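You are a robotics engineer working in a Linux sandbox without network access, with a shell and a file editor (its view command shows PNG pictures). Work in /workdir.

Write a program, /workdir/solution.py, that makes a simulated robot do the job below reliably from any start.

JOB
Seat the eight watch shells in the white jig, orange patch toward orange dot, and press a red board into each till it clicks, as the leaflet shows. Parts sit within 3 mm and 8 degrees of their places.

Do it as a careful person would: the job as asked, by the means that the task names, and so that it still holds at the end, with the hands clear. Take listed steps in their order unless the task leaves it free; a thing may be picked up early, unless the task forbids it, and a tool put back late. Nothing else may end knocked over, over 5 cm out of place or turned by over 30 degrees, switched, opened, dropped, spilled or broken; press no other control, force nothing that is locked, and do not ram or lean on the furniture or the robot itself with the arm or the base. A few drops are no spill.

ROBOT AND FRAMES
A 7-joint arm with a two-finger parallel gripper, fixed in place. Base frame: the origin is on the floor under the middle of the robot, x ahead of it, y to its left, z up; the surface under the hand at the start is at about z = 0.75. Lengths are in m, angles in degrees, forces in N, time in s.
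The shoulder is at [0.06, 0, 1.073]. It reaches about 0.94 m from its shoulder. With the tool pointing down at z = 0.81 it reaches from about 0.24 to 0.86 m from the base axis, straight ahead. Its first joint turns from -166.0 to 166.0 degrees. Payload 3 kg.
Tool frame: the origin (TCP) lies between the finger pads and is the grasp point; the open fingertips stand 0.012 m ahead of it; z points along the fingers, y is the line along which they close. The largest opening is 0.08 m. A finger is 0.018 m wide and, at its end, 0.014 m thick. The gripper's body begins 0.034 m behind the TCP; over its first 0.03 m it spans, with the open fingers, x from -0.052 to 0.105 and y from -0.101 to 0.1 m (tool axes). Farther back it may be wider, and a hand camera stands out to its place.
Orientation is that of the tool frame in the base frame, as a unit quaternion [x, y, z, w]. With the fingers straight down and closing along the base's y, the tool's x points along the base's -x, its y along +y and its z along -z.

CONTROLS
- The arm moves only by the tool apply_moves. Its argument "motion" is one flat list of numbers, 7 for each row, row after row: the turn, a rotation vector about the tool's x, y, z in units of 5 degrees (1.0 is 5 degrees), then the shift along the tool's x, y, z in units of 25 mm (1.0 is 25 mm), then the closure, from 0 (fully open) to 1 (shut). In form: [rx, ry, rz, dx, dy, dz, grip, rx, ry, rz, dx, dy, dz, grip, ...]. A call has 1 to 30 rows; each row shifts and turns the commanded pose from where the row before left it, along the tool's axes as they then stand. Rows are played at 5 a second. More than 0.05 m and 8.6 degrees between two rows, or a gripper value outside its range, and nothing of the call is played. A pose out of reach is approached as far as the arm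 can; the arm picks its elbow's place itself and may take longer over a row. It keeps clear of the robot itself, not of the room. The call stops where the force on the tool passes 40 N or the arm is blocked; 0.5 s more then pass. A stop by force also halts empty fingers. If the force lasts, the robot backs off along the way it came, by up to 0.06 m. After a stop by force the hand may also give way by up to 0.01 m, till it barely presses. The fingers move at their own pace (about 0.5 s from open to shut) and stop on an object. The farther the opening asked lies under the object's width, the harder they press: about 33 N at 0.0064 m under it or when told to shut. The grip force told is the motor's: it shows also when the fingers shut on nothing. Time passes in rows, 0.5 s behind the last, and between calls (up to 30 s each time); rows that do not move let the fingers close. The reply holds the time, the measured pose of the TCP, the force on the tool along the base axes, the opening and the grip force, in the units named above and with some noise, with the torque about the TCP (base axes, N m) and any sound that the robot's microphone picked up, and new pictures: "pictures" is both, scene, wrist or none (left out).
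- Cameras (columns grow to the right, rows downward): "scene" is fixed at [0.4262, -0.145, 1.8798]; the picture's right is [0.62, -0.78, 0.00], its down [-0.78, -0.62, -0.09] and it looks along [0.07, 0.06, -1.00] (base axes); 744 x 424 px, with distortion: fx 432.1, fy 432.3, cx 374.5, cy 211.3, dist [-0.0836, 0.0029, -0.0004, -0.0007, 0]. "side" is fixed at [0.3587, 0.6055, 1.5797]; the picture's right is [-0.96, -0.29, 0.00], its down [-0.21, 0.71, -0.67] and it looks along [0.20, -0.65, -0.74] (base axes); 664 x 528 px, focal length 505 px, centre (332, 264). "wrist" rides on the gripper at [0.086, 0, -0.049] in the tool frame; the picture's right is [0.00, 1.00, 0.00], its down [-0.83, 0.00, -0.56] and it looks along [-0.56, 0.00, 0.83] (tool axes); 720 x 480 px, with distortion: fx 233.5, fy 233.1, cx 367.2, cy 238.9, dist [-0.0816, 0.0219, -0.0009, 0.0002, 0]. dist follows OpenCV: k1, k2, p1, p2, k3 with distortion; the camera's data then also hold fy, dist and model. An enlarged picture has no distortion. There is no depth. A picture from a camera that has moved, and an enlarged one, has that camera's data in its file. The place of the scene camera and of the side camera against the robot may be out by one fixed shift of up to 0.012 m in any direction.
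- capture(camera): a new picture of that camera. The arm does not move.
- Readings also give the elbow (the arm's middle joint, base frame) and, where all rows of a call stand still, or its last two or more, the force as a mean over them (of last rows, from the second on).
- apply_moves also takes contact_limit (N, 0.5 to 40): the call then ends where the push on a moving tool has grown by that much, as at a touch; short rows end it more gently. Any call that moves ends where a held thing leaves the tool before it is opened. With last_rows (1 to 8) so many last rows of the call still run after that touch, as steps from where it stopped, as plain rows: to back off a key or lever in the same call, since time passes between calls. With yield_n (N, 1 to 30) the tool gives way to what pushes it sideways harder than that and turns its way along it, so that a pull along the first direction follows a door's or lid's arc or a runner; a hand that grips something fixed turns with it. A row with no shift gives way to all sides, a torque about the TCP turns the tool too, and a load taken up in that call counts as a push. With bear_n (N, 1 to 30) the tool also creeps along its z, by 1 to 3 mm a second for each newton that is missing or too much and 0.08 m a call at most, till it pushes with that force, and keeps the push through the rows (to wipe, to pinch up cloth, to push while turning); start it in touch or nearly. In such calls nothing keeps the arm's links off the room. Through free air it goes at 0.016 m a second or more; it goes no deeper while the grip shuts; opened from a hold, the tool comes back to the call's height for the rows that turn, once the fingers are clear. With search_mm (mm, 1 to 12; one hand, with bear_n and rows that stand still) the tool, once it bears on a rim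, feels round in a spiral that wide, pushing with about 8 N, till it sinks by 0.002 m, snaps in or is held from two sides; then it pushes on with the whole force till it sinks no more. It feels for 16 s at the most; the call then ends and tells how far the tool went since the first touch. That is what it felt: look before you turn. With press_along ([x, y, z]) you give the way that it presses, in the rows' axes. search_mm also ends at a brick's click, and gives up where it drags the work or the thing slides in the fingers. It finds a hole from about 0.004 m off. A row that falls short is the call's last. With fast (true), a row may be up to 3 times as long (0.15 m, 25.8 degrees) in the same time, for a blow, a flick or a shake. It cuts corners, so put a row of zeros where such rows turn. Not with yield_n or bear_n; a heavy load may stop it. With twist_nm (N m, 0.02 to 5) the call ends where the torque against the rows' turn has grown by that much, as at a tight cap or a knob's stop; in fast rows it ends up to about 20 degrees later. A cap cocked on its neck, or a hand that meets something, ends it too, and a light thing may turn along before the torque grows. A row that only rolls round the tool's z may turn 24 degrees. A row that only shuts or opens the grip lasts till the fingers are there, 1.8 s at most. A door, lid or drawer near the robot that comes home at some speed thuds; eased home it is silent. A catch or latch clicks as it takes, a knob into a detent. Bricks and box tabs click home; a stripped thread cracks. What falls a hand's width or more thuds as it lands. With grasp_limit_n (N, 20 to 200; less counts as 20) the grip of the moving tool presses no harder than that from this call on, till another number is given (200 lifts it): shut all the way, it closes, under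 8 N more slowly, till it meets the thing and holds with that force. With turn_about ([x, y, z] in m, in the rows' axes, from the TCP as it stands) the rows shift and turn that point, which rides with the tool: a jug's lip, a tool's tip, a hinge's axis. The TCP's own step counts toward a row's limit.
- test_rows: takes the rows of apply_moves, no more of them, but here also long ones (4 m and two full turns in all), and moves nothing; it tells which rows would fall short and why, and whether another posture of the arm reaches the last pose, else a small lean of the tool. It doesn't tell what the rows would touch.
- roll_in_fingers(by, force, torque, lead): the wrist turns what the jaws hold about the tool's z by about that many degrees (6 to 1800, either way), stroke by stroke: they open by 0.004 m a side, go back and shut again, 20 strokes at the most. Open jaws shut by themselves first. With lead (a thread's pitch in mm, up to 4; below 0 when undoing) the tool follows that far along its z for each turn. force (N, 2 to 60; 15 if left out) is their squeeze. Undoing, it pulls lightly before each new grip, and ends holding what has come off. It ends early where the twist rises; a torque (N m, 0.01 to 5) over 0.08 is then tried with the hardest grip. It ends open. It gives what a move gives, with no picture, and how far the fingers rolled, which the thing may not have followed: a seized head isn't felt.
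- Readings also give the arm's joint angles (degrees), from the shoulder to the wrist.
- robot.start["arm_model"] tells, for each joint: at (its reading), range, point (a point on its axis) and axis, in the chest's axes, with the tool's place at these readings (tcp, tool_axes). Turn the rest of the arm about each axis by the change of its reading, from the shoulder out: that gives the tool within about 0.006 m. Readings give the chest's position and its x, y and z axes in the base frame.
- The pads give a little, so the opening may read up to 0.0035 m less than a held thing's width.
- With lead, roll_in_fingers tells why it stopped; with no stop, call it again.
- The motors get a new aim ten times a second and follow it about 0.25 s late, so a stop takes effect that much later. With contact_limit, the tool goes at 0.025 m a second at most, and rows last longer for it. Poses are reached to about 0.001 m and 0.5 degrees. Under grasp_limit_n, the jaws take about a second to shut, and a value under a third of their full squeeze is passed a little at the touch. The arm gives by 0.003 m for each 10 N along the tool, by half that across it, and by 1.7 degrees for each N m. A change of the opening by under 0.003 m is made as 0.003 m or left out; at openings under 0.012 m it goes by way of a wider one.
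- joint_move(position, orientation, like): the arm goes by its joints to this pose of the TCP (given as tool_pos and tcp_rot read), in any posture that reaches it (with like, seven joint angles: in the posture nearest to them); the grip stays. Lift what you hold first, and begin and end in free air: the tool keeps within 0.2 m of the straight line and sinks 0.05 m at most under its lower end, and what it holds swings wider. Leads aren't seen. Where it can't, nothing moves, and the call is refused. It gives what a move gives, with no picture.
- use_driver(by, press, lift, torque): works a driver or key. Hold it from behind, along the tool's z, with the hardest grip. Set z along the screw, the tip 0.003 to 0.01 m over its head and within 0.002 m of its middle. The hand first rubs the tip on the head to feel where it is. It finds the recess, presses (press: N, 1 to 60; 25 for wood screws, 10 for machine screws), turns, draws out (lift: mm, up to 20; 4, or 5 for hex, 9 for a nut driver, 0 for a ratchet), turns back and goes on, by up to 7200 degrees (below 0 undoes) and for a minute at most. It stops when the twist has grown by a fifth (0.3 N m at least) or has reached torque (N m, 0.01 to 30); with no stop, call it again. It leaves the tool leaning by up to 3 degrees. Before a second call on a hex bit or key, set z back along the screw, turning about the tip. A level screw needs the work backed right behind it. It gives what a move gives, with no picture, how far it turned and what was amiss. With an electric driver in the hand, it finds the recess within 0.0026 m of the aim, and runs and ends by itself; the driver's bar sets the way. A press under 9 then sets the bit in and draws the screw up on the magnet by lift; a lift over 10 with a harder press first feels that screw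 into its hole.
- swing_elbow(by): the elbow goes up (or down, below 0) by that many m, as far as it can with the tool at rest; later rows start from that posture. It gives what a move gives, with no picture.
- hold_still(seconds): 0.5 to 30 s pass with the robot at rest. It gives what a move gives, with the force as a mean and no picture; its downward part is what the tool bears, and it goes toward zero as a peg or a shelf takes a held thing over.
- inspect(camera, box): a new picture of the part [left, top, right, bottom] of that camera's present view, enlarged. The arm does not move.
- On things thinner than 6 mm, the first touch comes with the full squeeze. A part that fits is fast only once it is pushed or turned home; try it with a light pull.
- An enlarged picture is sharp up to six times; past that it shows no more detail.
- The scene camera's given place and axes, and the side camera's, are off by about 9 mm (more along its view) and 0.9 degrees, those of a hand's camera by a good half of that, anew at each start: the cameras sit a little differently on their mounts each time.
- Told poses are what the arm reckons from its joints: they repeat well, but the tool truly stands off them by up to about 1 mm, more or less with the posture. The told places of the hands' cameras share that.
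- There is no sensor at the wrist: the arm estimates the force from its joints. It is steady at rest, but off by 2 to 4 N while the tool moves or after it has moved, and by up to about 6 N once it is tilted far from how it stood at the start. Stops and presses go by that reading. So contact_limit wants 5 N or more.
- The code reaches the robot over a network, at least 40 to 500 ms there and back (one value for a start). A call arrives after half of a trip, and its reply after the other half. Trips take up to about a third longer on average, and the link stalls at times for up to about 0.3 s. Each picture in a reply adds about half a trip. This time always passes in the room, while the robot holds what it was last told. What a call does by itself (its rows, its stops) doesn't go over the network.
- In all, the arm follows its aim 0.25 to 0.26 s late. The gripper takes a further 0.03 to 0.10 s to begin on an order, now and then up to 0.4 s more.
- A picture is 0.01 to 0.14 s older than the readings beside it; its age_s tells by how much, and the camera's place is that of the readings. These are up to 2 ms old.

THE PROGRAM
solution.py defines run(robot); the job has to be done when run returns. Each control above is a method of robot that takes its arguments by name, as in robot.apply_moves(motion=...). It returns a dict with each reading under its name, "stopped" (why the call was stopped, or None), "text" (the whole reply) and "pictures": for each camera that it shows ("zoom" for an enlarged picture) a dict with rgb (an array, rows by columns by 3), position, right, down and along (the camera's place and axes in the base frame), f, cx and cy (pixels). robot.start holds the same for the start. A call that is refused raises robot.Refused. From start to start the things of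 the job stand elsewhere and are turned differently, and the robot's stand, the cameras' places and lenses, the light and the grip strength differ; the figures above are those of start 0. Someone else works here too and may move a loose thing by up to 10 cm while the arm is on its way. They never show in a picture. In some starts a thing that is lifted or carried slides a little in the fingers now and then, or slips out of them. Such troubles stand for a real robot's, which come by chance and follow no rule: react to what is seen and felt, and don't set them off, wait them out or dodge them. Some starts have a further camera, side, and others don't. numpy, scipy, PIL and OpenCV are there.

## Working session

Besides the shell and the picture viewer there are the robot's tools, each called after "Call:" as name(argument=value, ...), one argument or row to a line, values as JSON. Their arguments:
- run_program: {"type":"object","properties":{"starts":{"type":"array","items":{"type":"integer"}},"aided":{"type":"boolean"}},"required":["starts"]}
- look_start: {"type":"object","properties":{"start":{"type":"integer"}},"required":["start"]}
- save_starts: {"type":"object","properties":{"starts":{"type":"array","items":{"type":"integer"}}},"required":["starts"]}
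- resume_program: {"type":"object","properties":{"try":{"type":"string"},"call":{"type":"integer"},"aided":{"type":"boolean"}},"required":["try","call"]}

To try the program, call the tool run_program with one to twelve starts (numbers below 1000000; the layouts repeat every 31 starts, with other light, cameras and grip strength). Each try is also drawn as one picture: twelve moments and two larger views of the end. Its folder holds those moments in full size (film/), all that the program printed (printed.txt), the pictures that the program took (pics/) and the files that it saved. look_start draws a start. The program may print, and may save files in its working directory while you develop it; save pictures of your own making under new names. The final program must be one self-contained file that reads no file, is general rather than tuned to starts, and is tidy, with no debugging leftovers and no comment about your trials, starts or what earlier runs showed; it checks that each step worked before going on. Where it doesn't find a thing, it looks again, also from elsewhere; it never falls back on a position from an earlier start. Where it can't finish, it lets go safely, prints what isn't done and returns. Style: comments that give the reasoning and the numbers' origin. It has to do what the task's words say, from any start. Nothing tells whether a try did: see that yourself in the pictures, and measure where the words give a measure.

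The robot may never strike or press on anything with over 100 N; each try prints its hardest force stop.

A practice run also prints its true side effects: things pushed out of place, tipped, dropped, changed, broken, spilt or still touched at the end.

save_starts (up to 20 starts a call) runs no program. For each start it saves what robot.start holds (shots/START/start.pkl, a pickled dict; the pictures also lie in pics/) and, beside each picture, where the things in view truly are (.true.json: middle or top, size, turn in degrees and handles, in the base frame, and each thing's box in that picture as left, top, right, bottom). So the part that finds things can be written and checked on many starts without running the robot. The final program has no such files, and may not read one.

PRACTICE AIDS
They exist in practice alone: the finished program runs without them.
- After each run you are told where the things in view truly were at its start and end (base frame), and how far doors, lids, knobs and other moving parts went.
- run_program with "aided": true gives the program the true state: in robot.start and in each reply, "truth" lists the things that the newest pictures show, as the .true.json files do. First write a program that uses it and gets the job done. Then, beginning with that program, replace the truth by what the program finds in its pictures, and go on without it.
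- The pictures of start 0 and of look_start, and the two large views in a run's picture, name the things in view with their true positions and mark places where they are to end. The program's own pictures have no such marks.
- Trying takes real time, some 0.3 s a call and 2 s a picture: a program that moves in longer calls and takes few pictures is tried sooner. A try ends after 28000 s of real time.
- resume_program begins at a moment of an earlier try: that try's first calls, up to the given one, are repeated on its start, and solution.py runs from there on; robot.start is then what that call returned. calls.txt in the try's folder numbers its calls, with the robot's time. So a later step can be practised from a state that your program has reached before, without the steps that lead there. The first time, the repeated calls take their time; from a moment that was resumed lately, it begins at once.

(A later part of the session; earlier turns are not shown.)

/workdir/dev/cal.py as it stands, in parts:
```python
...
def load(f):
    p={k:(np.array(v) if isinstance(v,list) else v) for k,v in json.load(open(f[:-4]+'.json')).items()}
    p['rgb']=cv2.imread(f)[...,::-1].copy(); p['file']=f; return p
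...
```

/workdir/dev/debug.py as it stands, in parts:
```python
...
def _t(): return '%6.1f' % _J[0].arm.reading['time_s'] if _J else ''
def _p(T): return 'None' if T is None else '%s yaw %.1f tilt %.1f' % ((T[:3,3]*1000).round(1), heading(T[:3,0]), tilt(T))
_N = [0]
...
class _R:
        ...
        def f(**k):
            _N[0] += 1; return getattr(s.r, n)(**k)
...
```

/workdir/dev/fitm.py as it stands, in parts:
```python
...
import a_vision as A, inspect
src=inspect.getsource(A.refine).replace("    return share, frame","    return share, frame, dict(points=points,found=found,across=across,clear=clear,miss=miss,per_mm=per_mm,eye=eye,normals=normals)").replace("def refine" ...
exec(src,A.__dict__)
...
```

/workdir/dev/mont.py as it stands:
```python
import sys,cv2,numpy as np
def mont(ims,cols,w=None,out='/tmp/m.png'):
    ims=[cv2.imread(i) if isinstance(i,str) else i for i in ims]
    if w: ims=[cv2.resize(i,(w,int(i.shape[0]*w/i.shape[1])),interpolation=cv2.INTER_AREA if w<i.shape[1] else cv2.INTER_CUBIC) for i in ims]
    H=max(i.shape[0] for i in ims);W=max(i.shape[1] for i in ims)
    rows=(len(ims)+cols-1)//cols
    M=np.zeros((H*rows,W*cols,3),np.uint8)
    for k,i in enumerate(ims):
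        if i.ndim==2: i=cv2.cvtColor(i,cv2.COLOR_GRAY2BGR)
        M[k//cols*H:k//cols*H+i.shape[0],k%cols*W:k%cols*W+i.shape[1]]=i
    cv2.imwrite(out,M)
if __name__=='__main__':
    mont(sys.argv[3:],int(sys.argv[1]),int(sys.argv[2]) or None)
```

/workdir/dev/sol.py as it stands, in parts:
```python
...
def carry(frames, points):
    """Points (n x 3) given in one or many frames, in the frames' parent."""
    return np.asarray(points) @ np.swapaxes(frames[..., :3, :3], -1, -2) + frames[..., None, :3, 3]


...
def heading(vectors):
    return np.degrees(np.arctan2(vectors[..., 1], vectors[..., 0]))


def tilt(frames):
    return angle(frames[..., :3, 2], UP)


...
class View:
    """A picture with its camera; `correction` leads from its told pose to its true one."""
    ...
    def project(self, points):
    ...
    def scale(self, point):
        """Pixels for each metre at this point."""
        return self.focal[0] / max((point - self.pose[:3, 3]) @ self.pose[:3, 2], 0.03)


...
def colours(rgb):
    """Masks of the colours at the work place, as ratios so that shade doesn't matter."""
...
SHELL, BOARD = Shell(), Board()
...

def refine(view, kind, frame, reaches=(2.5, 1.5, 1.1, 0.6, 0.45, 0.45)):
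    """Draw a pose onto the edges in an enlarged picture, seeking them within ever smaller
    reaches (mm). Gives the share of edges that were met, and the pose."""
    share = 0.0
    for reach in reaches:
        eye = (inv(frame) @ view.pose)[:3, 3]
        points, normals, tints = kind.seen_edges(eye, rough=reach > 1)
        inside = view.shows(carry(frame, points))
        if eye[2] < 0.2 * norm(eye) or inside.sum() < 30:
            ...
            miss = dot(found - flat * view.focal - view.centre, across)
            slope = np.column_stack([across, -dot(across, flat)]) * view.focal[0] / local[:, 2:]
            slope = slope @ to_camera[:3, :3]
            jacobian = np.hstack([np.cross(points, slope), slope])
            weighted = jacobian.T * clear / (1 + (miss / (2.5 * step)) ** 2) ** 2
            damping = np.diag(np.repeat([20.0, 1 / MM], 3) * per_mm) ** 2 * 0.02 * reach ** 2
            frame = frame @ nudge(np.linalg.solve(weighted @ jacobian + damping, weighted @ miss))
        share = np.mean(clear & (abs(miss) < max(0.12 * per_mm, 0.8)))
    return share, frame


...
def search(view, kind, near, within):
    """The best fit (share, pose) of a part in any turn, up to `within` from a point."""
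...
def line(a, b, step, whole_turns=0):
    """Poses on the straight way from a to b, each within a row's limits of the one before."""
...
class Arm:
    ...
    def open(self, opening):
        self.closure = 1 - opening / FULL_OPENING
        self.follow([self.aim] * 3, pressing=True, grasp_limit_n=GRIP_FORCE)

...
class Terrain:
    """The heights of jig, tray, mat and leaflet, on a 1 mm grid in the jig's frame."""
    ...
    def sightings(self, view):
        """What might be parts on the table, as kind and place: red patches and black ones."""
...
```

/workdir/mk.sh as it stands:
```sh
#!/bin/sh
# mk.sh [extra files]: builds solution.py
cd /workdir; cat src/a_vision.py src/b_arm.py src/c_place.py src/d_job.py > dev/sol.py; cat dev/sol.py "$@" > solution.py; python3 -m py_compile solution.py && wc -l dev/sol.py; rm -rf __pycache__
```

View /workdir/runs/008_start1/map1.png

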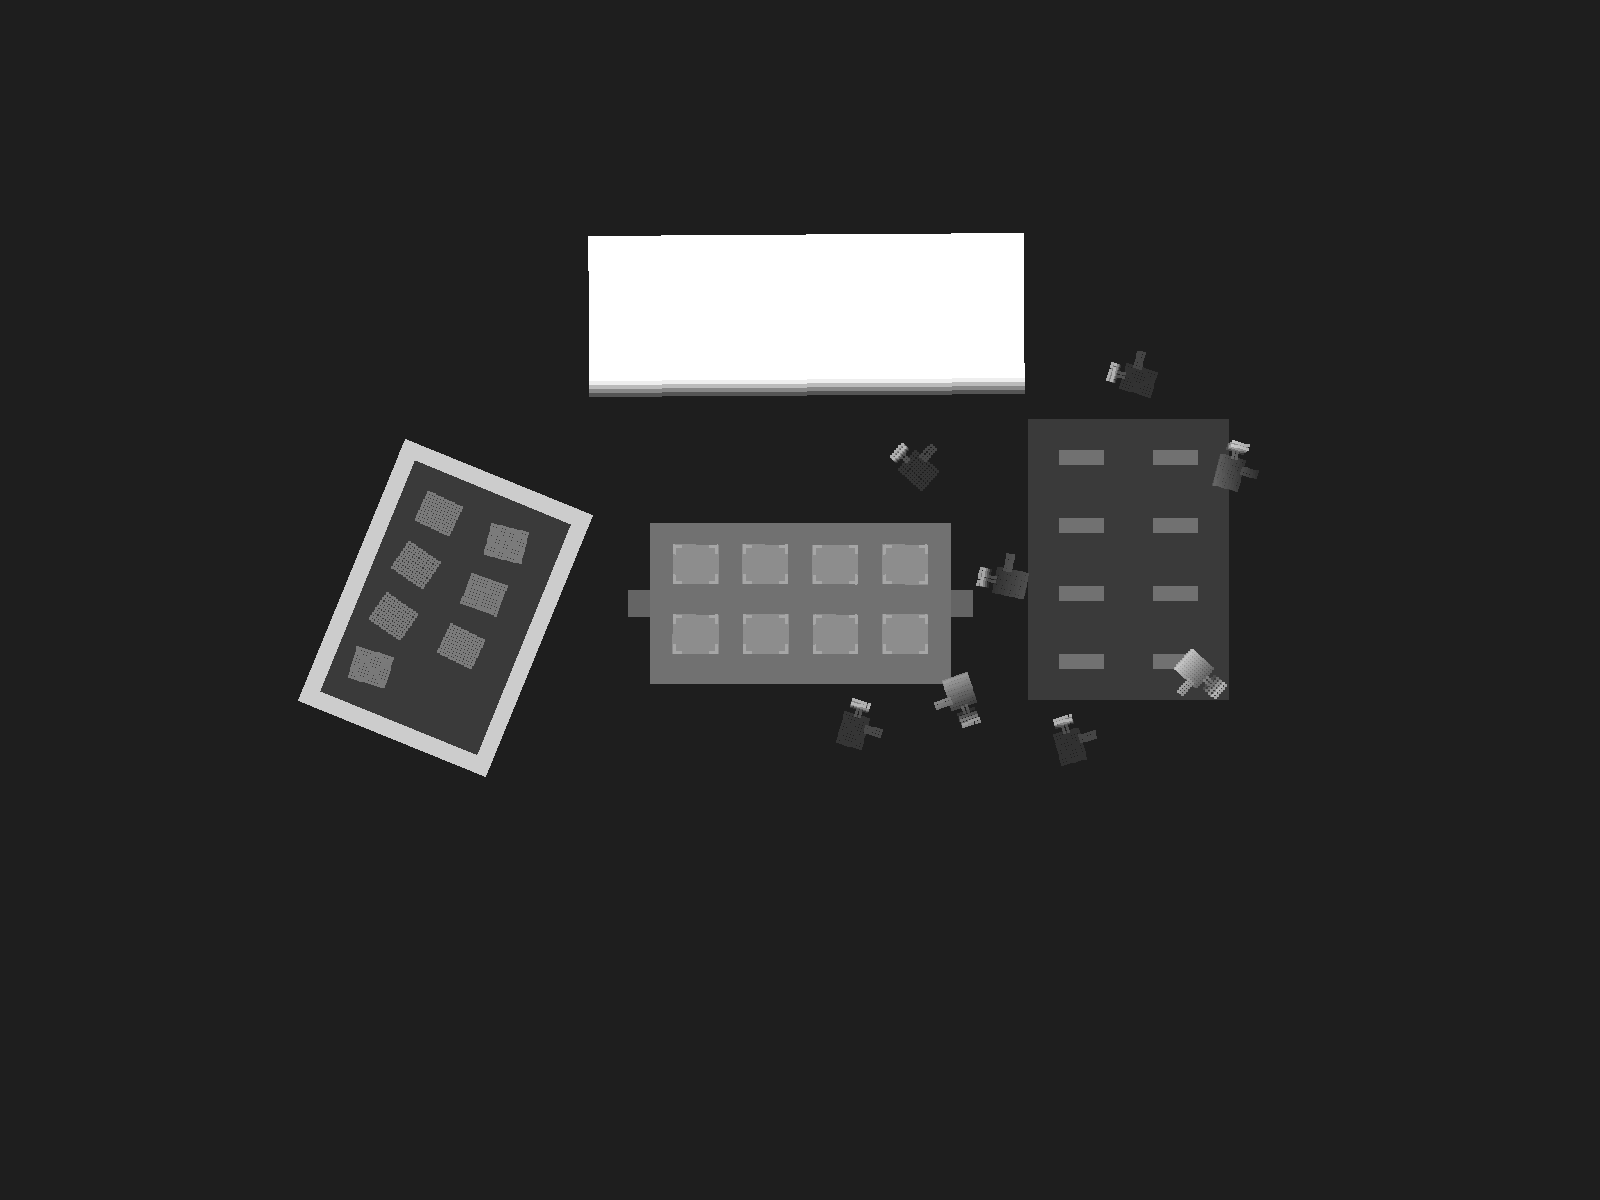

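```bash
cd /workdir && sed -n '100,135p;253,266p;337,405p' runs/008_start1/printed.txt | cut -c1-200
```

```text
 369.0 #215 fill > ======== shell 5
 374.4 #218    look_again shell: [563.8 392.  753.4] yaw -115.9 tilt 0.2 share 0.99 | vs guess [-0.1  0.8 -0.5] yaw -0.0 tilt 0.2
 379.1 #220    feel left [ 0.2 -0.2 -0.6] F [0.8, -0.1, 0.8] 
 384.0 #223    pick held [ 2.8  0.  15.9] yaw 0.0 tilt 24.0 w 32.0 joints [50.1, 36.5, -9.3, 114.5, 64.7, 15.2, 98.3]
 384.0 #224    look_again shell: [565.1 391.3 786.4] yaw -115.7 tilt 0.2 share 0.94 | vs guess [-0.1  0.3  0.6] yaw 0.1 tilt 0.1
 390.0 #227    find_seat vs nest [-0.   0.2 -0.2] yaw 0.0 tilt 0.0[23.5, 21.1, -20.3, 130.5, 52.5, 40.2, 50.6]
 392.2 #229    look_again shell: [575.4  88.3 778.7] yaw -89.8 tilt 0.2 share 0.92 | vs guess [-0.1 -0.1  0.3] yaw -0.0 tilt 0.1
 396.7 #231    feel left [0.4 0.2 0.5] F [-0.4, -0.3, 3.3] 
 396.7 #232    look_again shell: [576.   87.7 765.7] yaw -89.7 tilt 0.5 share 0.96 | vs guess [ 0.6  0.2 -0.4] yaw 0.0 tilt 0.6
 400.4 #234    follow stopped=stopped in row 5: the held thing left the tool; the commanded pose is now the measured one heard=None F [-1.0, 0.7, -0.1] at [0.5744, 0.0789, 0.7949] j [23.7, 27.7, -18.3
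Trouble: stopped in row 5: the held thing left the tool; the commanded pose is now the measured one.
 401.9 #235 fill > ======== shell 5
 430.0 #249    look_at board near [ 0.544 -0.341  0.758]: [ 542.1 -340.1  764.2] yaw -132.0 tilt 26.9 share 0.88
 433.8 #251    look_at board near [ 0.74  -0.374  0.758]: [ 737.4 -375.2  753.6] yaw -14.4 tilt 13.6 share 0.86
 436.8 #253    look_at board near [ 0.826 -0.28   0.758]: [ 829.8 -284.8  749.9] yaw 73.1 tilt 0.2 share 0.85
 440.7 #255    look_at board near [ 0.625 -0.155  0.758]: [ 626.8 -157.2  751.9] yaw 78.3 tilt 7.3 share 0.89
 443.9 #257    look_at board near [ 0.519 -0.105  0.758]: [ 519.1 -106.3  758.7] yaw -161.9 tilt 23.4 share 0.89
 447.2 #259    look_at board near [0.482 0.001 0.758]: [479.2   0.2 749.9] yaw -16.1 tilt 0.1 share 0.89
 456.2 #263    look_at board near [0.654 0.177 0.758]: [644.7 158.2 769.5] yaw -89.8 tilt 0.1 share 0.81
 456.2 #263    note IN NEST 0 board [-0.1 -0.3  3.6] yaw 0.1 tilt 0.1
 460.7 #265    look_at board near [ 0.737 -0.06   0.758]: [738.8 -65.5 750.3] yaw 47.5 tilt 0.4 share 0.90
 469.3 #269    look_at shell near [ 0.562 -0.102  0.758]: None share 0.29
 477.5 #273    look_at shell near [ 0.522 -0.015  0.758]: None share 0.39
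 480.9 #275    look_at shell near [0.586 0.088 0.758]: [575.6  84.7 767.7] yaw -88.6 tilt 5.4 share 1.00
 483.6 #277    look_at shell near [0.584 0.116 0.758]: [575.6  84.6 767.6] yaw -88.6 tilt 5.4 share 0.81
 492.3 #281    look_at shell near [0.507 0.35  0.758]: None share 0.00
 496.0 #283    look_at shell near [0.652 0.457 0.758]: [644.6 437.7 753.8] yaw -124.5 tilt 0.3 share 0.99
 511.7 #289    look_at shell near [ 0.54  -0.381  0.758]: None share 0.40
 511.7 #289    survey SURVEY blue ['[600.7 407.  749.8] yaw 157.8 tilt 0.0', '[ 650.2 -274.9  749.8] yaw 179.9 tilt 0.0'] leaflet [[0.814, 0.265, 0.75], [0.816, -0.165, 0.75]] parts Counter({'board': 
 521.8 #293    look_again shell: [576.2  84.7 767.6] yaw -88.6 tilt 5.6 share 0.93 | vs guess [-0.1  0.6  0. ] yaw -0.0 tilt 0.2
 526.6 #295    feel left [0.3 0.1 0.7] F [-0.8, -0.3, 0.8] 
 531.6 #298    pick held [ 0.   0.  13.3] yaw 0.0 tilt 0.0 w 32.0 joints [30.6, 24.0, -19.0, 131.5, 5.1, 27.1, 96.9]
 531.6 #299    look_again shell: [576.4  84.7 801.1] yaw -88.3 tilt 5.9 share 0.93 | vs guess [ 0.7  0.6 -0.5] yaw 0.1 tilt 0.5
 531.6 #299 set_aside > ASIDE
 537.1 #301    look_again shell: [409.6 454.  780.3] yaw -45.4 tilt 0.3 share 0.97 | vs guess [-0.9 -0.2  0.4] yaw 0.0 tilt 0.2
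 541.9 #303    feel left [0.1 0.2 0.7] F [-0.8, -0.6, 2.9] 
1091.1 #606 fill > ======== board 1
1098.9 #610    look_again board: [ 542.  -340.7  763.6] yaw -132.0 tilt 26.8 share 0.87 | vs guess [ 0.6  0.2 -0.3] yaw -0.1 tilt 0.2
1103.7 #612    feel left [ 0.  -0.3  0.4] F [-0.9, -0.1, 0.5] 
1108.8 #615    pick held [27.2  0.  20. ] yaw 0.0 tilt 0.0 w 16.4 joints [-27.0, 35.4, -17.6, 112.4, 52.8, 49.0, 49.0]
1108.8 #616    look_again board: [ 546.5 -343.1  797.3] yaw -140.1 tilt 27.4 share 0.85 | vs guess [-0.8  3.1 -0.1] yaw -7.1 tilt 0.6
1114.5 #618    look_again shell: [644.8  87.7 765.7] yaw -90.1 tilt 0.1 share 0.96 | vs guess [ 0.4  0.1 -0.3] yaw 0.0 tilt 0.1
1114.5 #618    find_seat vs nest [ 0.5 -0.4  5. ] yaw -0.1 tilt 0.0[22.3, 27.8, -18.4, 119.1, 13.8, 34.9, 77.6]
1116.6 #620    look_again board: [645.1  87.5 784.1] yaw -90.0 tilt 0.3 share 0.84 | vs guess [ 0.1  0.3 -0.2] yaw 0.1 tilt 0.2
1120.8 #622    feel left [ 0.7 -0.2  0. ] F [-0.7, -0.6, 2.5] 
1120.8 #623    look_again board: [645.4  87.2 770.8] yaw -90.1 tilt 0.3 share 0.89 | vs guess [0.1 0.1 0. ] yaw -0.0 tilt 0.1
1126.2 #627    look_again board: [645.5  87.4 770.5] yaw -90.0 tilt 0.2 share 0.89 | vs guess [-0.2  0.1 -0.3] yaw 0.1 tilt 0.2
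1126.2 #627    note IN NEST 1 board [0.7 0.4 4.7] yaw -0.0 tilt 0.2
1132.4 #630    look_again board: [644.9  87.7 771. ] yaw -90.0 tilt 0.1 share 0.83 | vs guess [-0.3 -0.6  0.5] yaw -0.0 tilt 0.2
1141.7 #638    follow stopped=None heard=snap F [-7.8, -2.9, 21.6] at [0.6463, 0.0874, 0.7842] j [9.6, 34.4, -1.1, 116.7, 1.6, 28.5, 7.3]
1407.1 #802 fill > ======== board 7
1413.8 #805    look_again board: [ 829.5 -285.1  749.7] yaw 73.1 tilt 0.2 share 0.83 | vs guess [-0.5  0.1 -0.6] yaw -0.1 tilt 0.2
1419.8 #808    feel left [-0.5  0.3  0.7] F [0.3, 0.2, 2.1] 
1425.3 #811    pick held [27.2  0.  20. ] yaw 0.0 tilt 0.0 w 16.0 joints [-26.1, 63.9, 11.8, 63.1, -14.7, 38.3, -85.1]
1425.3 #812    look_again board: [ 837.5 -290.1  789.1] yaw 84.7 tilt 13.4 share 0.80 | vs guess [-2.7 -5.1  1.5] yaw 13.8 tilt 9.7
1435.0 #816    look_again shell: [575.  -53.1 765.6] yaw -89.8 tilt 0.3 share 0.96 | vs guess [ 0.4 -0.2 -0.3] yaw -0.0 tilt 0.2
1435.0 #816    find_seat vs nest [ 1.2 -0.4  4.9] yaw 0.1 tilt 0.0[6.8, 21.1, -16.2, 128.2, -2.9, 37.1, 97.3]
1437.1 #818    look_again board: [575.1 -53.7 783.7] yaw -89.3 tilt 0.5 share 0.78 | vs guess [ 0.3  0.1 -0.1] yaw 0.3 tilt 0.3
Trouble: the board doesn't go in as it is held.
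1439.0 #820    look_again board: [574.6 -52.7 812.8] yaw -89.4 tilt 0.4 share 0.80 | vs guess [-0.6 -0.  -0.4] yaw -0.1 tilt 0.1
1439.0 #820 set_aside > ASIDE
1444.2 #822    look_again board: [510.4 273.  779.8] yaw -0.1 tilt 0.4 share 0.79 | vs guess [ 0.3 -0.1  0.7] yaw 0.0 tilt 0.3
1449.0 #824    feel left [ 1.  -0.1  0. ] F [-1.1, 0.1, 4.3] 
1453.7 #828    look_again board: [511.1 273.  749.6] yaw 0.4 tilt 0.1 share 0.86 | vs guess [ 0.3  0.3 -0.4] yaw 0.0 tilt 0.4
1453.7 #828    set_aside [511.1 273.  749.6] yaw 0.4 tilt 0.1
1453.7 #828 fill > ======== board 7
1476.7 #837    look_at board near [ 0.654 -0.069  0.758]: [647.8 -50.4 765.6] yaw -90.0 tilt 2.2 share 0.62
1483.2 #840    look_at board near [0.514 0.277 0.758]: [510.7 272.9 750.2] yaw 0.4 tilt 0.5 share 0.85
1483.2 #840    survey SURVEY blue ['[601.7 408.9 749.8] yaw 157.9 tilt 0.0', '[ 650.6 -274.3  749.8] yaw 0.2 tilt 0.0'] leaflet [[0.816, 0.263, 0.75], [0.818, -0.167, 0.75]] parts Counter({'shell': 8,
1491.2 #843    look_again board: [645.9 -52.  769.1] yaw -89.9 tilt 0.4 share 0.84 | vs guess [ 1.6 -1.8  3.5] yaw 0.1 tilt 2.0
1499.2 #847    feel left [-0.2 -0.5 -0. ] F [-1.3, 0.1, 1.6] 
1504.3 #850    pick held [27.2  0.  20. ] yaw 0.0 tilt 0.0 w 16.4 joints [13.0, 31.1, -20.3, 117.9, 18.1, 33.6, 70.2]
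1504.3 #851    look_again board: [645.5 -52.  802.8] yaw -90.2 tilt 0.7 share 0.82 | vs guess [-0.2  0.1  0.3] yaw -0.2 tilt 0.6
1504.3 #851 set_aside > ASIDE
1509.3 #853    look_again board: [ 450.7 -346.7  779.5] yaw -45.2 tilt 0.1 share 0.84 | vs guess [-0.4  0.3  0.4] yaw 0.1 tilt 0.1
1514.4 #855    follow stopped=stopped in row 12: the force on the tool changed by as much as was asked; the commanded pose now lies on the row's line, as far along as the tool got heard=None F [-1.5, 
1514.4 #855    feel left [ 0.6 -0.2  3.5] F [-1.5, 0.6, 0.7] stopped in row 12: the force on the tool changed by as much as was asked; the commanded pose now lies on the row's line, as far along as th
1519.3 #859    look_again board: [ 450.6 -347.1  753.5] yaw -44.8 tilt 0.2 share 0.85 | vs guess [-0.5 -0.2  0.2] yaw -0.1 tilt 0.2
1519.3 #859    set_aside [ 450.6 -347.1  753.5] yaw -44.8 tilt 0.2
1523.0 #862    look_again board: [ 450.8 -346.9  753.2] yaw -44.8 tilt 0.2 share 0.86 | vs guess [-0.   0.2 -0.3] yaw 0.1 tilt 0.1
1527.8 #864    feel left [ 0.2 -0.3 -0. ] F [-0.5, -1.4, 2.1] 
1532.8 #867    pick held [27.2  0.  20. ] yaw 0.0 tilt 0.0 w 16.4 joints [-25.9, 27.5, -14.8, 126.2, 15.3, 27.9, -7.9]
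1532.8 #868    look_again board: [ 451.1 -346.6  787. ] yaw -45.0 tilt 0.9 share 0.84 | vs guess [-0.4  0.4 -0. ] yaw -0.4 tilt 0.6
1538.3 #871    look_again shell: [575.1 -53.1 765.6] yaw -89.9 tilt 0.2 share 0.95 | vs guess [ 0.3 -0.1 -0.3] yaw -0.0 tilt 0.1
1538.3 #871    find_seat vs nest [ 1.2 -0.3  4.8] yaw 0.1 tilt 0.0[11.2, 20.5, -21.1, 131.5, 14.1, 30.6, 68.4]
1540.4 #873    look_again board: [574.9 -52.9 784.1] yaw -90.1 tilt 0.2 share 0.81 | vs guess [ 0.2 -0.2 -0. ] yaw 0.1 tilt 0.2
1544.2 #875    follow stopped=stopped in row 5: the force on the tool changed by as much as was asked; the commanded pose now lies on the row's line, as far along as the tool got heard=None F [-2.0, -
1544.2 #875    feel left [ 0.  -0.1  7.7] F [-2.0, -0.3, 1.9] stopped in row 5: the force on the tool changed by as much as was asked; the commanded pose now lies on the row's line, as far along as th
1544.2 #876    look_again board: [575.4 -52.8 778.7] yaw -90.3 tilt 0.3 share 0.84 | vs guess [-0.5  0.2  0.2] yaw -0.2 tilt 0.2
1545.7 #878    look_again board: [575.1 -53.1 783.5] yaw -89.7 tilt 0.3 share 0.79 | vs guess [ 0.1 -0.1 -0.1] yaw 0.0 tilt 0.0
1549.2 #880    follow stopped=stopped in row 5: the force on the tool changed by as much as was asked; the commanded pose now lies on the row's line, as far along as the tool got heard=None F [-0.6, 1
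1549.2 #880    feel left [ 0.4 -0.3  7.8] F [-0.6, 1.2, 1.8] stopped in row 5: the force on the tool changed by as much as was asked; the commanded pose now lies on the row's line, as far along as the
1549.2 #881    look_again board: [575.2 -53.7 778.3] yaw -89.7 tilt 0.2 share 0.84 | vs guess [ 0.1 -0.1 -0.1] yaw 0.0 tilt 0.4
1550.8 #883    look_again board: [574.4 -53.2 783.5] yaw -89.6 tilt 0.1 share 0.82 | vs guess [-0.1  0.   0.2] yaw 0.0 tilt 0.0
1554.3 #885    follow stopped=stopped in row 4: the force on the tool changed by as much as was asked; the commanded pose now lies on the row's line, as far along as the tool got heard=None F [-0.5, 0
1554.3 #885    feel left [-0.3  0.5  7.6] F [-0.5, 0.7, 2.0] stopped in row 4: the force on the tool changed by as much as was asked; the commanded pose now lies on the row's line, as far along as the
1554.3 #886    look_again board: [574.7 -53.  778.5] yaw -89.7 tilt 0.3 share 0.81 | vs guess [0.2 0.1 0.1] yaw -0.1 tilt 0.3
1555.8 #888    look_again board: [574.8 -53.2 784. ] yaw -90.2 tilt 0.2 share 0.79 | vs guess [-0.4 -0.1  0.1] yaw -0.1 tilt 0.0
1559.5 #890    follow stopped=stopped in row 4: the force on the tool changed by as much as was asked; the commanded pose now lies on the row's line, as far along as the tool got heard=None F [0.2, -1
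1559.5 #890    feel left [ 1.  -0.3  7.9] F [0.2, -1.5, 0.9] stopped in row 4: the force on the tool changed by as much as was asked; the commanded pose now lies on the row's line, as far along as the
1559.5 #891    look_again board: [576.  -53.6 778.3] yaw -90.2 tilt 0.2 share 0.80 | vs guess [-0.1 -0.1 -0.2] yaw -0.0 tilt 0.3
Trouble: the board doesn't go in as it is held.
1561.4 #893    look_again board: [575.4 -53.8 807.9] yaw -90.1 tilt 0.1 share 0.80 | vs guess [-0.1  0.1  0.1] yaw 0.1 tilt 0.1
1561.4 #893 set_aside > ASIDE
1568.7 #897    look_again board: [ 450.1 -367.5  780.2] yaw -89.5 tilt 0.1 share 0.78 | vs guess [-0.  -0.1  0.3] yaw -0.0 tilt 0.1
1573.7 #899    feel left [0.1 0.  3.5] F [-2.3, 0.7, 8.8] 
1579.3 #903    look_again board: [ 451.  -367.2  753.4] yaw -90.2 tilt 0.2 share 0.85 | vs guess [0.  0.1 0.1] yaw 0.0 tilt 0.3
1579.3 #903    set_aside [ 451.  -367.2  753.4] yaw -90.2 tilt 0.2
1579.3 #903 fill > ======== board 3
1607.0 #915    look_at board near [ 0.452 -0.366  0.758]: [ 450.7 -366.7  753.8] yaw -90.2 tilt 0.6 share 0.82
1615.1 #918    look_at board near [0.513 0.276 0.758]: [510.9 272.9 750. ] yaw 0.4 tilt 0.1 share 0.86
1615.1 #918    survey SURVEY blue ['[601.7 408.  749.8] yaw 157.9 tilt 0.0', '[ 650.9 -274.9  749.8] yaw 0.1 tilt 0.0'] leaflet [[0.816, 0.264, 0.75], [0.817, -0.166, 0.75]] parts Counter({'shell': 8,
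1620.8 #921    look_again board: [511.  273.1 750. ] yaw 0.5 tilt 0.2 share 0.89 | vs guess [0.1 0.3 0. ] yaw 0.1 tilt 0.2
1625.4 #923    feel left [0.4 0.1 0.2] F [-0.7, -1.7, 2.2] 
1630.5 #926    pick held [27.2  0.  20. ] yaw 0.0 tilt 0.0 w 16.4 joints [22.8, 27.4, 6.3, 126.1, -5.8, 27.2, 33.2]
1630.5 #927    look_again board: [509.8 273.4 782.9] yaw 0.0 tilt 1.8 share 0.87 | vs guess [-1.1  0.5 -0.3] yaw -0.4 tilt 1.5
1635.9 #929    look_again shell: None share 0.07 | vs guess 
Trouble: the shell isn't free in its nest.
1637.8 #931    look_again board: [646.3 -74.3 852. ] yaw -89.7 tilt 0.1 share 0.85 | vs guess [0.1 0.2 0.2] yaw -0.1 tilt 0.3
```

```bash
cd /workdir && ls runs/008_start1/pics/*wrist.png | sed -n 1,14p | tr '\n' ' '; cat > dev/sv.py <<'E'
import sys,glob,pickle; sys.path.insert(0,'/workdir/dev')
from sol import *
from cal import load; from mont import mont
np.set_printoptions(suppress=True,linewidth=200)
def survey_views(run):
    d=pickle.load(open(run+'/survey1.pkl','rb'))
    vs=[View(p,d['corr']) for p in map(load,sorted(glob.glob(run+'/pics/*wrist.png'),key=lambda f:int(f.split('/')[-1].split('_')[0]))[1:]) if p['position'][2]>1.15]
    return d,vs
if __name__=='__main__':
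    d,vs=survey_views(sys.argv[1]);k=int(sys.argv[2]) if len(sys.argv)>2 else 0;vs=vs[3*k:3*k+3]
    t=Terrain(d['jig'],vs);ims=[];ms=[]
    for v in vs:
        im=cv2.resize(np.uint8(v.rgb[:330,:,::-1]),None,fx=1.3,fy=1.3)
        for k,p in t.sightings(v): cv2.circle(im,tuple((v.project(p)*1.3).astype(int)),16,(0,255,255) if k is SHELL else (255,0,255),1)
        soft=cv2.GaussianBlur(v.rgb,(0,0),0.7)[:330];m=colours(soft);br=soft.max(2)
        M=np.zeros(soft.shape,np.uint8);M[m['table']]=(80,80,0);M[m['blue']]=(200,0,0);M[m['pale']]=200;M[br<0.55*np.median(br[m['table']])]=0;M[m['red']]=(0,0,255);M[m['orange']]=(0,160,255)
        ims+=[im,cv2.resize(M,None,fx=1.3,fy=1.3,interpolation=0)]
    mont(ims,2)
E
python3 dev/sv.py runs/008_start1
```

```text
runs/008_start1/pics/000_wrist.png runs/008_start1/pics/003_wrist.png runs/008_start1/pics/007_wrist.png runs/008_start1/pics/009_wrist.png runs/008_start1/pics/012_wrist.png runs/008_start1/pics/014_wrist.png runs/008_start1/pics/017_wrist.png runs/008_start1/pics/019_wrist.png runs/008_start1/pics/023_wrist.png runs/008_start1/pics/027_wrist.png runs/008_start1/pics/030_wrist.png runs/008_start1/pics/034_wrist.png runs/008_start1/pics/1006_wrist.png runs/008_start1/pics/1008_wrist.png 
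```

View /tmp/m.png

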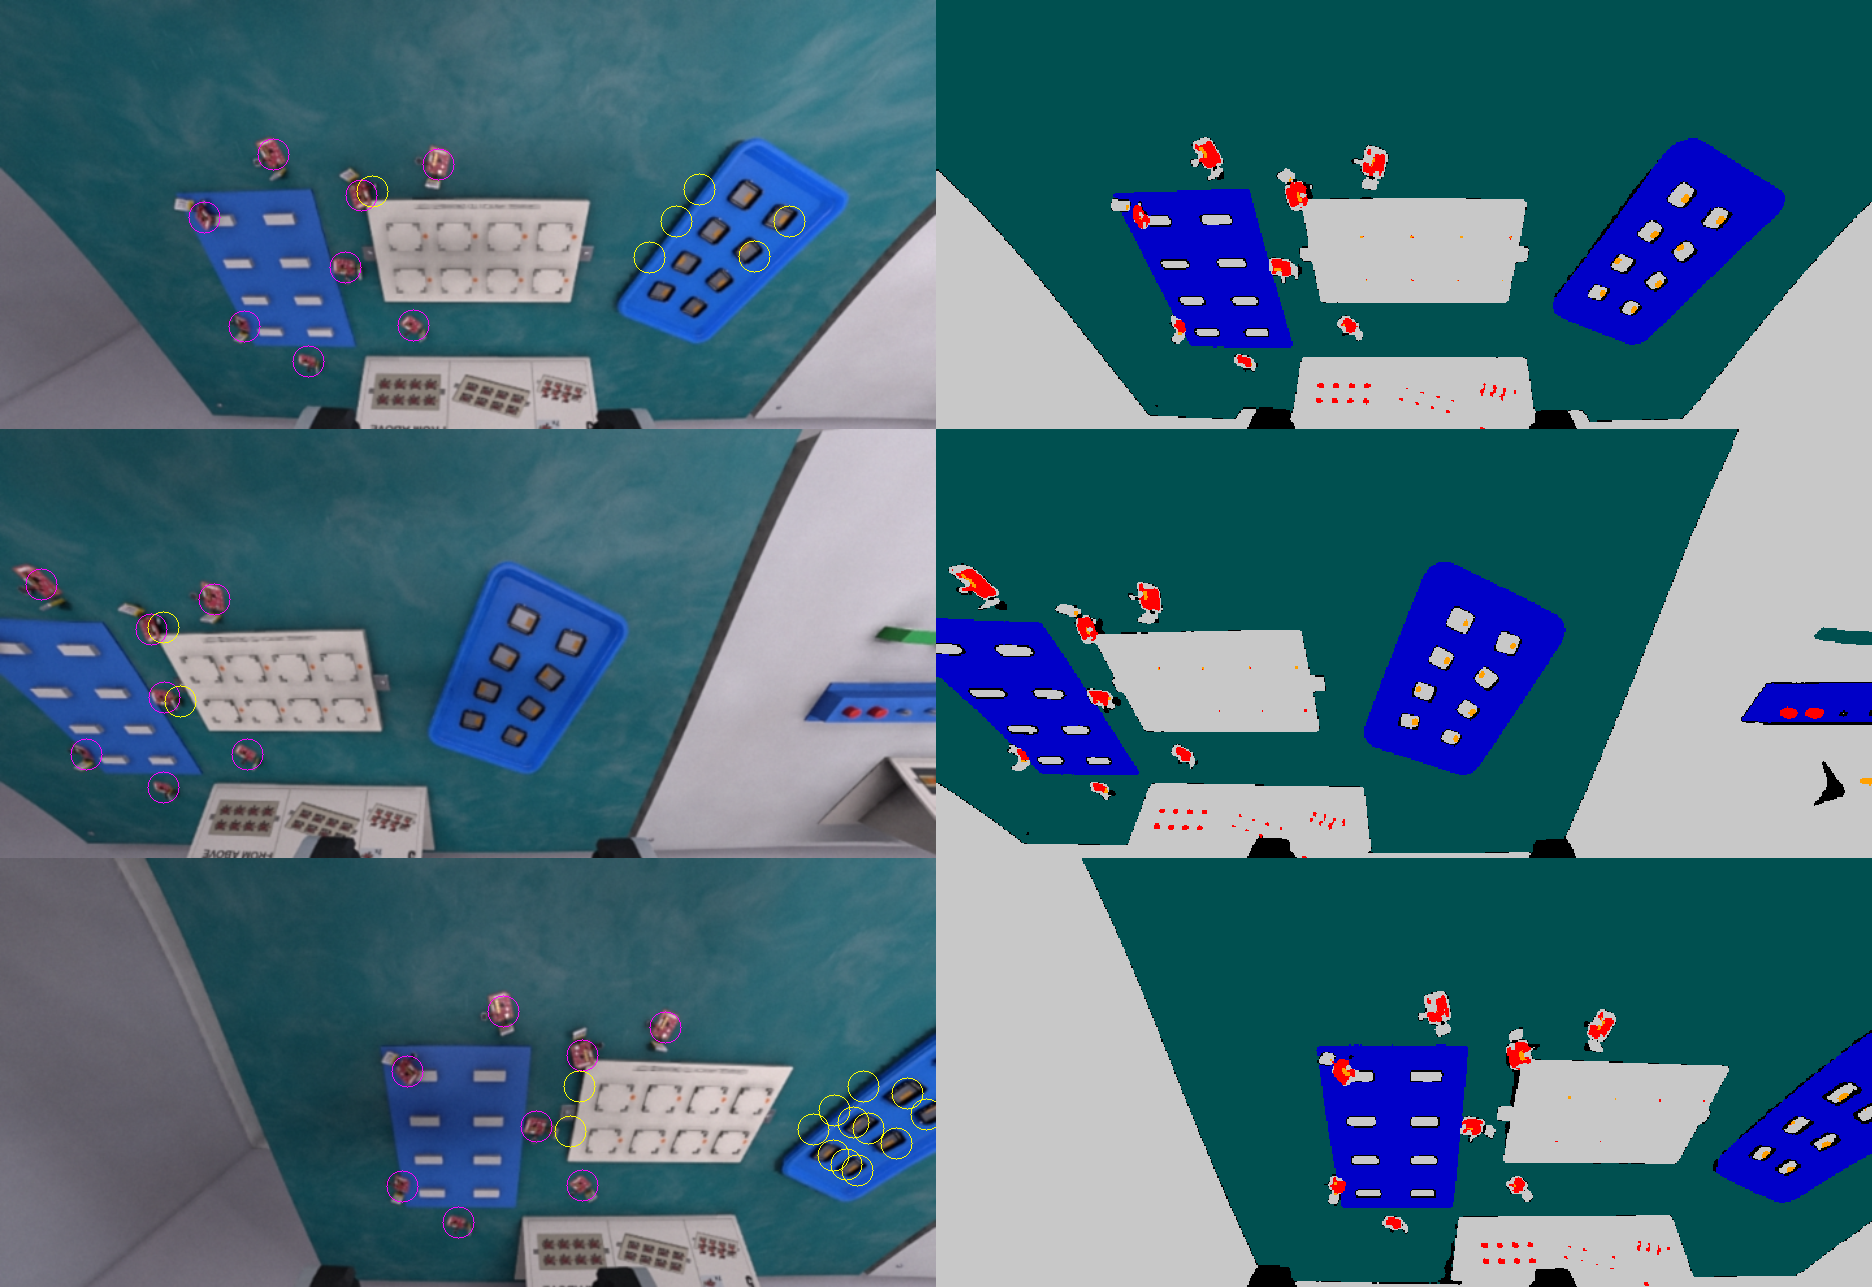

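```bash
cd /workdir && sed -n '229,237p;834,838p' runs/008_start1/calls.txt | cut -c1-420; ls runs/008_start1/pics | wc -l; du -sh runs/008_start1; df -h /workdir | tail -1
```

```text
229 392.4 s inspect
230 394.3 s apply_moves
231 396.7 s apply_moves
232 396.9 s inspect
233 398.7 s apply_moves
234 400.4 s apply_moves
235 401.9 s apply_moves
236 403.4 s apply_moves
237 408.2 s apply_moves
834 1471.9 s apply_moves
835 1472.2 s capture
836 1476.7 s apply_moves
837 1476.9 s inspect
838 1482.1 s apply_moves
874
182M	runs/008_start1
/dev/vda        252G  1.8G   80G   3% /
```

```bash
cd /workdir && cat > dev/pc.py <<'E'
import sys,glob; sys.path.insert(0,'/workdir/dev')
from mont import mont
def pics(run):
    "call number -> picture file"
    fs=sorted([f for f in glob.glob(run+'/pics/*.png') if not f.split('/')[-1].startswith('000_')],key=lambda f:int(f.split('/')[-1].split('_')[0]))
    cs=[int(l.split()[0]) for l in open(run+'/calls.txt') if l.split()[-1] in('inspect','capture')]
    assert len(fs)==len(cs),(len(fs),len(cs))
    return dict(zip(cs,fs))
def R(n): return glob.glob('/workdir/runs/%03d_*'%int(n))[0]
if __name__=='__main__':
    P=pics(R(sys.argv[1])); L=[P[int(c)] for c in sys.argv[2:]]; mont(L,min(3,len(L)),560)
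E
python3 dev/pc.py 8 232 275 837 812 616 818
```

```text
(no output)
```

View /tmp/m.png

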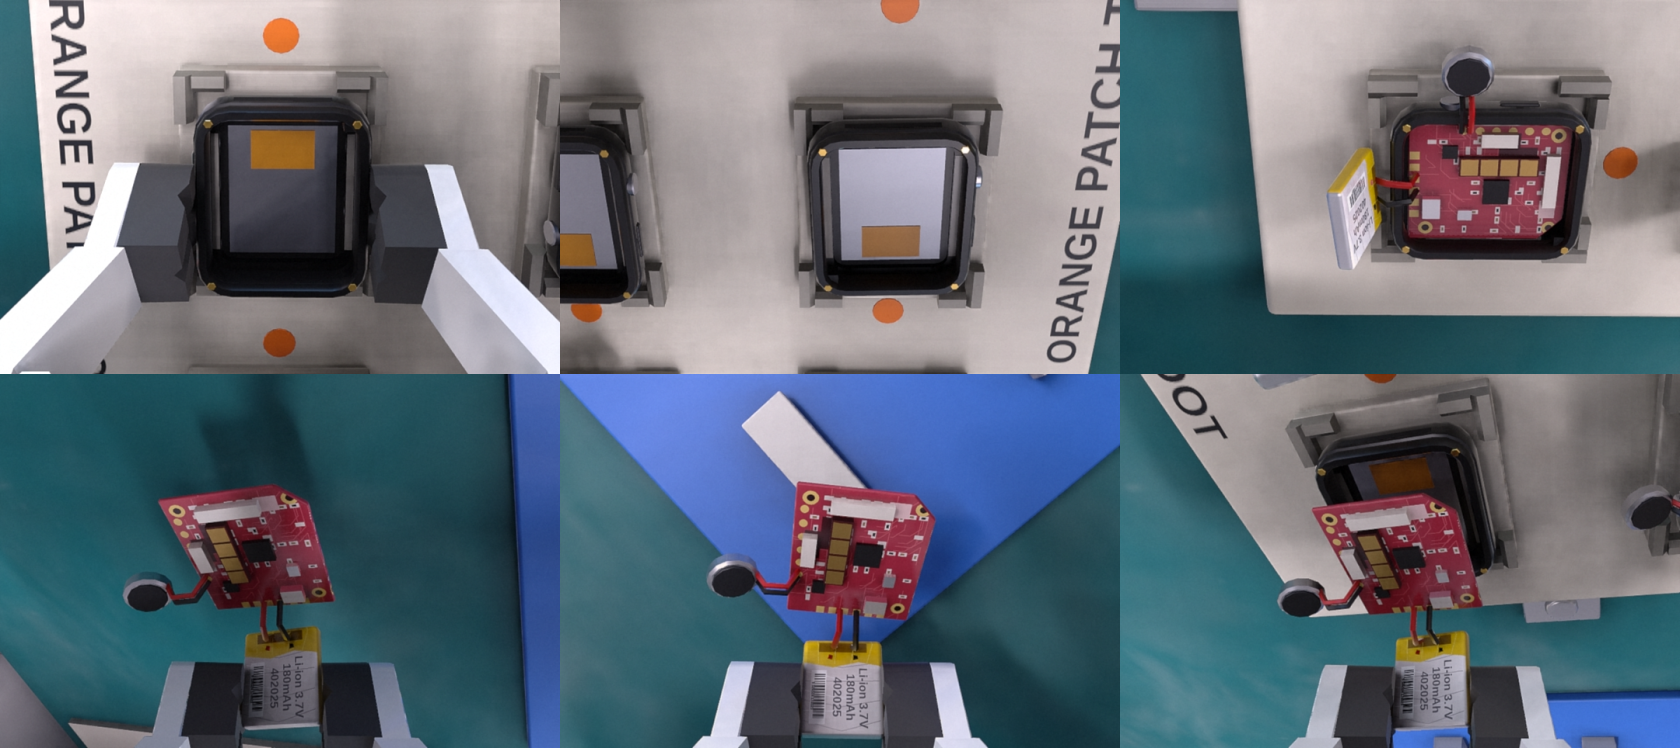

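```bash
cd /workdir && cat > dev/t1.py <<'E'

def run(robot):
    print(robot.start['text'][:900])
    r = robot.inspect(camera='wrist', box=[240,180,480,340])
    for i in range(8):
        r = robot.apply_moves(motion=[0,0,0,0,0,-0.08,1-0.038/0.08]); print(r['stopped'], r['tool_pos'], r['gripper_width'], r['gripper_force'], r['ft_force'])
        if i in (1,3,5,7): robot.inspect(camera='wrist', box=[240,150,480,310])
E
./mk.sh dev/t1.py
```

```text
1323 dev/sol.py
```

Call:
resume_program(
  try="008_start1",
  call=233,
)

```text
start 1: the program ran to its end; ended at 408 s after 13 calls; force stops 0; side effects: none; picture: runs/009_start1/film.png
truly, at the start (base frame, m): bare watch shell middle [0.542, 0.483, 0.759], turned -106.0 degrees; bare watch shell middle [0.512, 0.415, 0.759], turned -113.0 degrees; bare watch shell middle [0.593, 0.46, 0.759], turned 56.0 degrees; bare watch shell middle [0.563, 0.392, 0.759], turned -116.0 degrees; bare watch shell middle [0.644, 0.438, 0.759], turned -125.0 degrees; bare watch shell middle [0.614, 0.37, 0.759], turned 70.0 degrees; bare watch shell middle [0.695, 0.415, 0.759], turned -115.0 degrees; bare watch shell middle [0.666, 0.347, 0.759], turned -104.0 degrees; red watch board middle [0.472, -0.222, 0.761], turned 15.0 degrees; red watch board middle [0.84, -0.28, 0.761], turned 73.0 degrees; red watch board middle [0.484, -0.009, 0.761], turned -16.0 degrees; red watch board middle [0.636, -0.15, 0.762], turned 78.0 degrees; red watch board middle [0.75, -0.065, 0.761], turned 47.0 degrees; red watch board middle [0.506, -0.103, 0.766], turned -162.0 degrees; red watch board middle [0.743, -0.387, 0.762], turned -15.0 degrees; red watch board middle [0.529, -0.344, 0.77], turned -132.0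 degrees
truly, at the end (base frame, m): bare watch shell middle [0.575, 0.158, 0.771], turned -90.0 degrees; bare watch shell middle [0.512, 0.415, 0.759], turned -113.0 degrees; bare watch shell middle [0.645, 0.158, 0.771], turned -90.0 degrees; bare watch shell middle [0.575, 0.085, 0.772], turned -89.0 degrees; bare watch shell middle [0.644, 0.438, 0.759], turned -125.0 degrees; bare watch shell middle [0.644, 0.088, 0.771], turned -90.0 degrees; bare watch shell middle [0.645, -0.051, 0.771], turned -90.0 degrees; bare watch shell middle [0.645, 0.018, 0.771], turned -90.0 degrees; red watch board middle [0.637, 0.151, 0.781], turned -90.0 degrees; red watch board middle [0.84, -0.28, 0.761], turned 73.0 degrees; red watch board middle [0.484, -0.009, 0.761], turned -16.0 degrees; red watch board middle [0.636, -0.15, 0.762], turned 78.0 degrees; red watch board middle [0.75, -0.065, 0.761], turned 47.0 degrees; red watch board middle [0.506, -0.103, 0.766], turned -162.0 degrees; red watch board middle [0.743, -0.387, 0.762], turned -15.0 degrees; red watch board middle [0.529, -0.344, 0.77], turned -132.0 degrees
time_s: 398.7
tool_pos: [0.5749, 0.0848, 0.7801]
tcp_rot: [0.69, 0.693, 0.148, -0.149]
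ft_force: [-0.4, -1.1, 3.9]
mean force: [0.02, -0.6, 2.62]
moment: [0.07, 0.59, 0.09]
gripper_width: 0.0398
gripper_force: 20.3
joint angles: [23.8, 29.9, -17.3, 127.0, 61.5, 37.6, 44.3]
elbow: [0.277, 0.0688, 1.3079]
joints allow a turn about the tool's z of: [80.0, -340.0]
chest position: [0.0, 0.0001, 1.0732]
chest axes: [[1.0, 0.0, 0.0], [0.0, 1.0, 0.0], [0.0, 0.0, 1.0]]
None [0.5749, 0.0847, 0.7801] 0.0398 20.0 [4.1, 0.5, -2.5]
None [0.5749, 0.0847, 0.7802] 0.0398 20.0 [5.0, 2.7, -7.3]
None [0.5749, 0.0847, 0.7802] 0.0398 19.8 [6.0, 3.0, -13.3]
None [0.5749, 0.0847, 0.7803] 0.0398 19.5 [9.0, 4.8, -16.5]
stopped in row 1: the held thing left the tool; the commanded pose is now the measured one [0.5747, 0.0805, 0.79] 0.0378 0.0 [-0.4, -0.7, -0.3]
None [0.5744, 0.0796, 0.7923] 0.0378 0.1 [-0.1, -0.2, -0.7]
None [0.5741, 0.0788, 0.7935] 0.0378 0.1 [0.4, 1.1, -1.3]
None [0.5749, 0.0781, 0.7955] 0.0378 0.1 [-0.1, 1.1, -0.5]
```

```bash
cd /workdir && cat > dev/ov.py <<'E'
import sys,glob,pickle,inspect,time; sys.path.insert(0,'/workdir/dev')
import sol as A
from sol import *
from cal import load; from mont import mont; from pc import pics,R
np.set_printoptions(suppress=True,linewidth=200)
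src=inspect.getsource(A.refine).replace("    return share, frame","    return share, frame, dict(points=points,found=found,across=across,clear=clear,miss=miss,per_mm=per_mm,eye=eye,normals=normals)").replace("def refine","def refine2")
exec(src,A.__dict__)
def P_(T): return 'None' if T is None else '%s yaw %.1f tilt %.1f' % ((T[:3,3]*1000).round(1), heading(T[:3,0]), tilt(T))
def overlay(v,k,T,half=0.026):
    s,T,d=A.refine2(v,k,T,(0.45,)); c=v.project(T[:3,3]+[0,0,.004]); h=half*v.scale(T[:3,3]); z=300/h
    M=np.array([[z,0,300-z*c[0]],[0,z,250-z*c[1]]]); im=cv2.warpAffine(v.rgb[...,::-1].astype(np.uint8),M,(600,500),flags=cv2.INTER_CUBIC)
    for u,f,cl,m in zip(v.project(carry(T,d['points'])),d['found'],d['clear'],d['miss']):
        ok=cl and abs(m)<max(.12*d['per_mm'],.8); u=tuple(np.round(M@[*u,1]).astype(int)); f=tuple(np.round(M@[*f,1]).astype(int))
        cv2.circle(im,u,2,(0,255,0) if ok else (0,255,255) if cl else (255,0,255),-1)
        if cl: cv2.line(im,u,f,(255,255,0),1)
    cv2.putText(im,'%.2f'%s,(5,20),0,.7,(255,255,255),2)
    return im
def V(run,call):
    r=R(run); return View(load(pics(r)[call]),pickle.load(open(r+'/survey1.pkl','rb'))['corr'])
E
python3 - <<'E'
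import sys; sys.path.insert(0,'dev')
from ov import *
v=V(8,837); s,T=search(v,BOARD,np.array([0.654,-0.069,0.758]),0.025); print(s,P_(T)); ims=[overlay(v,BOARD,T)]
for i in range(4):
    s,T=refine(v,BOARD,T,(0.9,0.6,0.45,0.45)); print(s,P_(T))
ims.append(overlay(v,BOARD,T)); mont(ims,2)
E
```

```text
0.8131313131313131 [645.6 -51.3 769.9] yaw -89.9 tilt 0.3
0.8282828282828283 [645.5 -51.3 770. ] yaw -90.0 tilt 0.6
0.8131313131313131 [645.6 -51.3 769.8] yaw -89.9 tilt 0.3
0.803030303030303 [645.5 -51.3 770. ] yaw -89.9 tilt 0.4
0.8181818181818182 [645.5 -51.3 770.1] yaw -89.9 tilt 0.5
```

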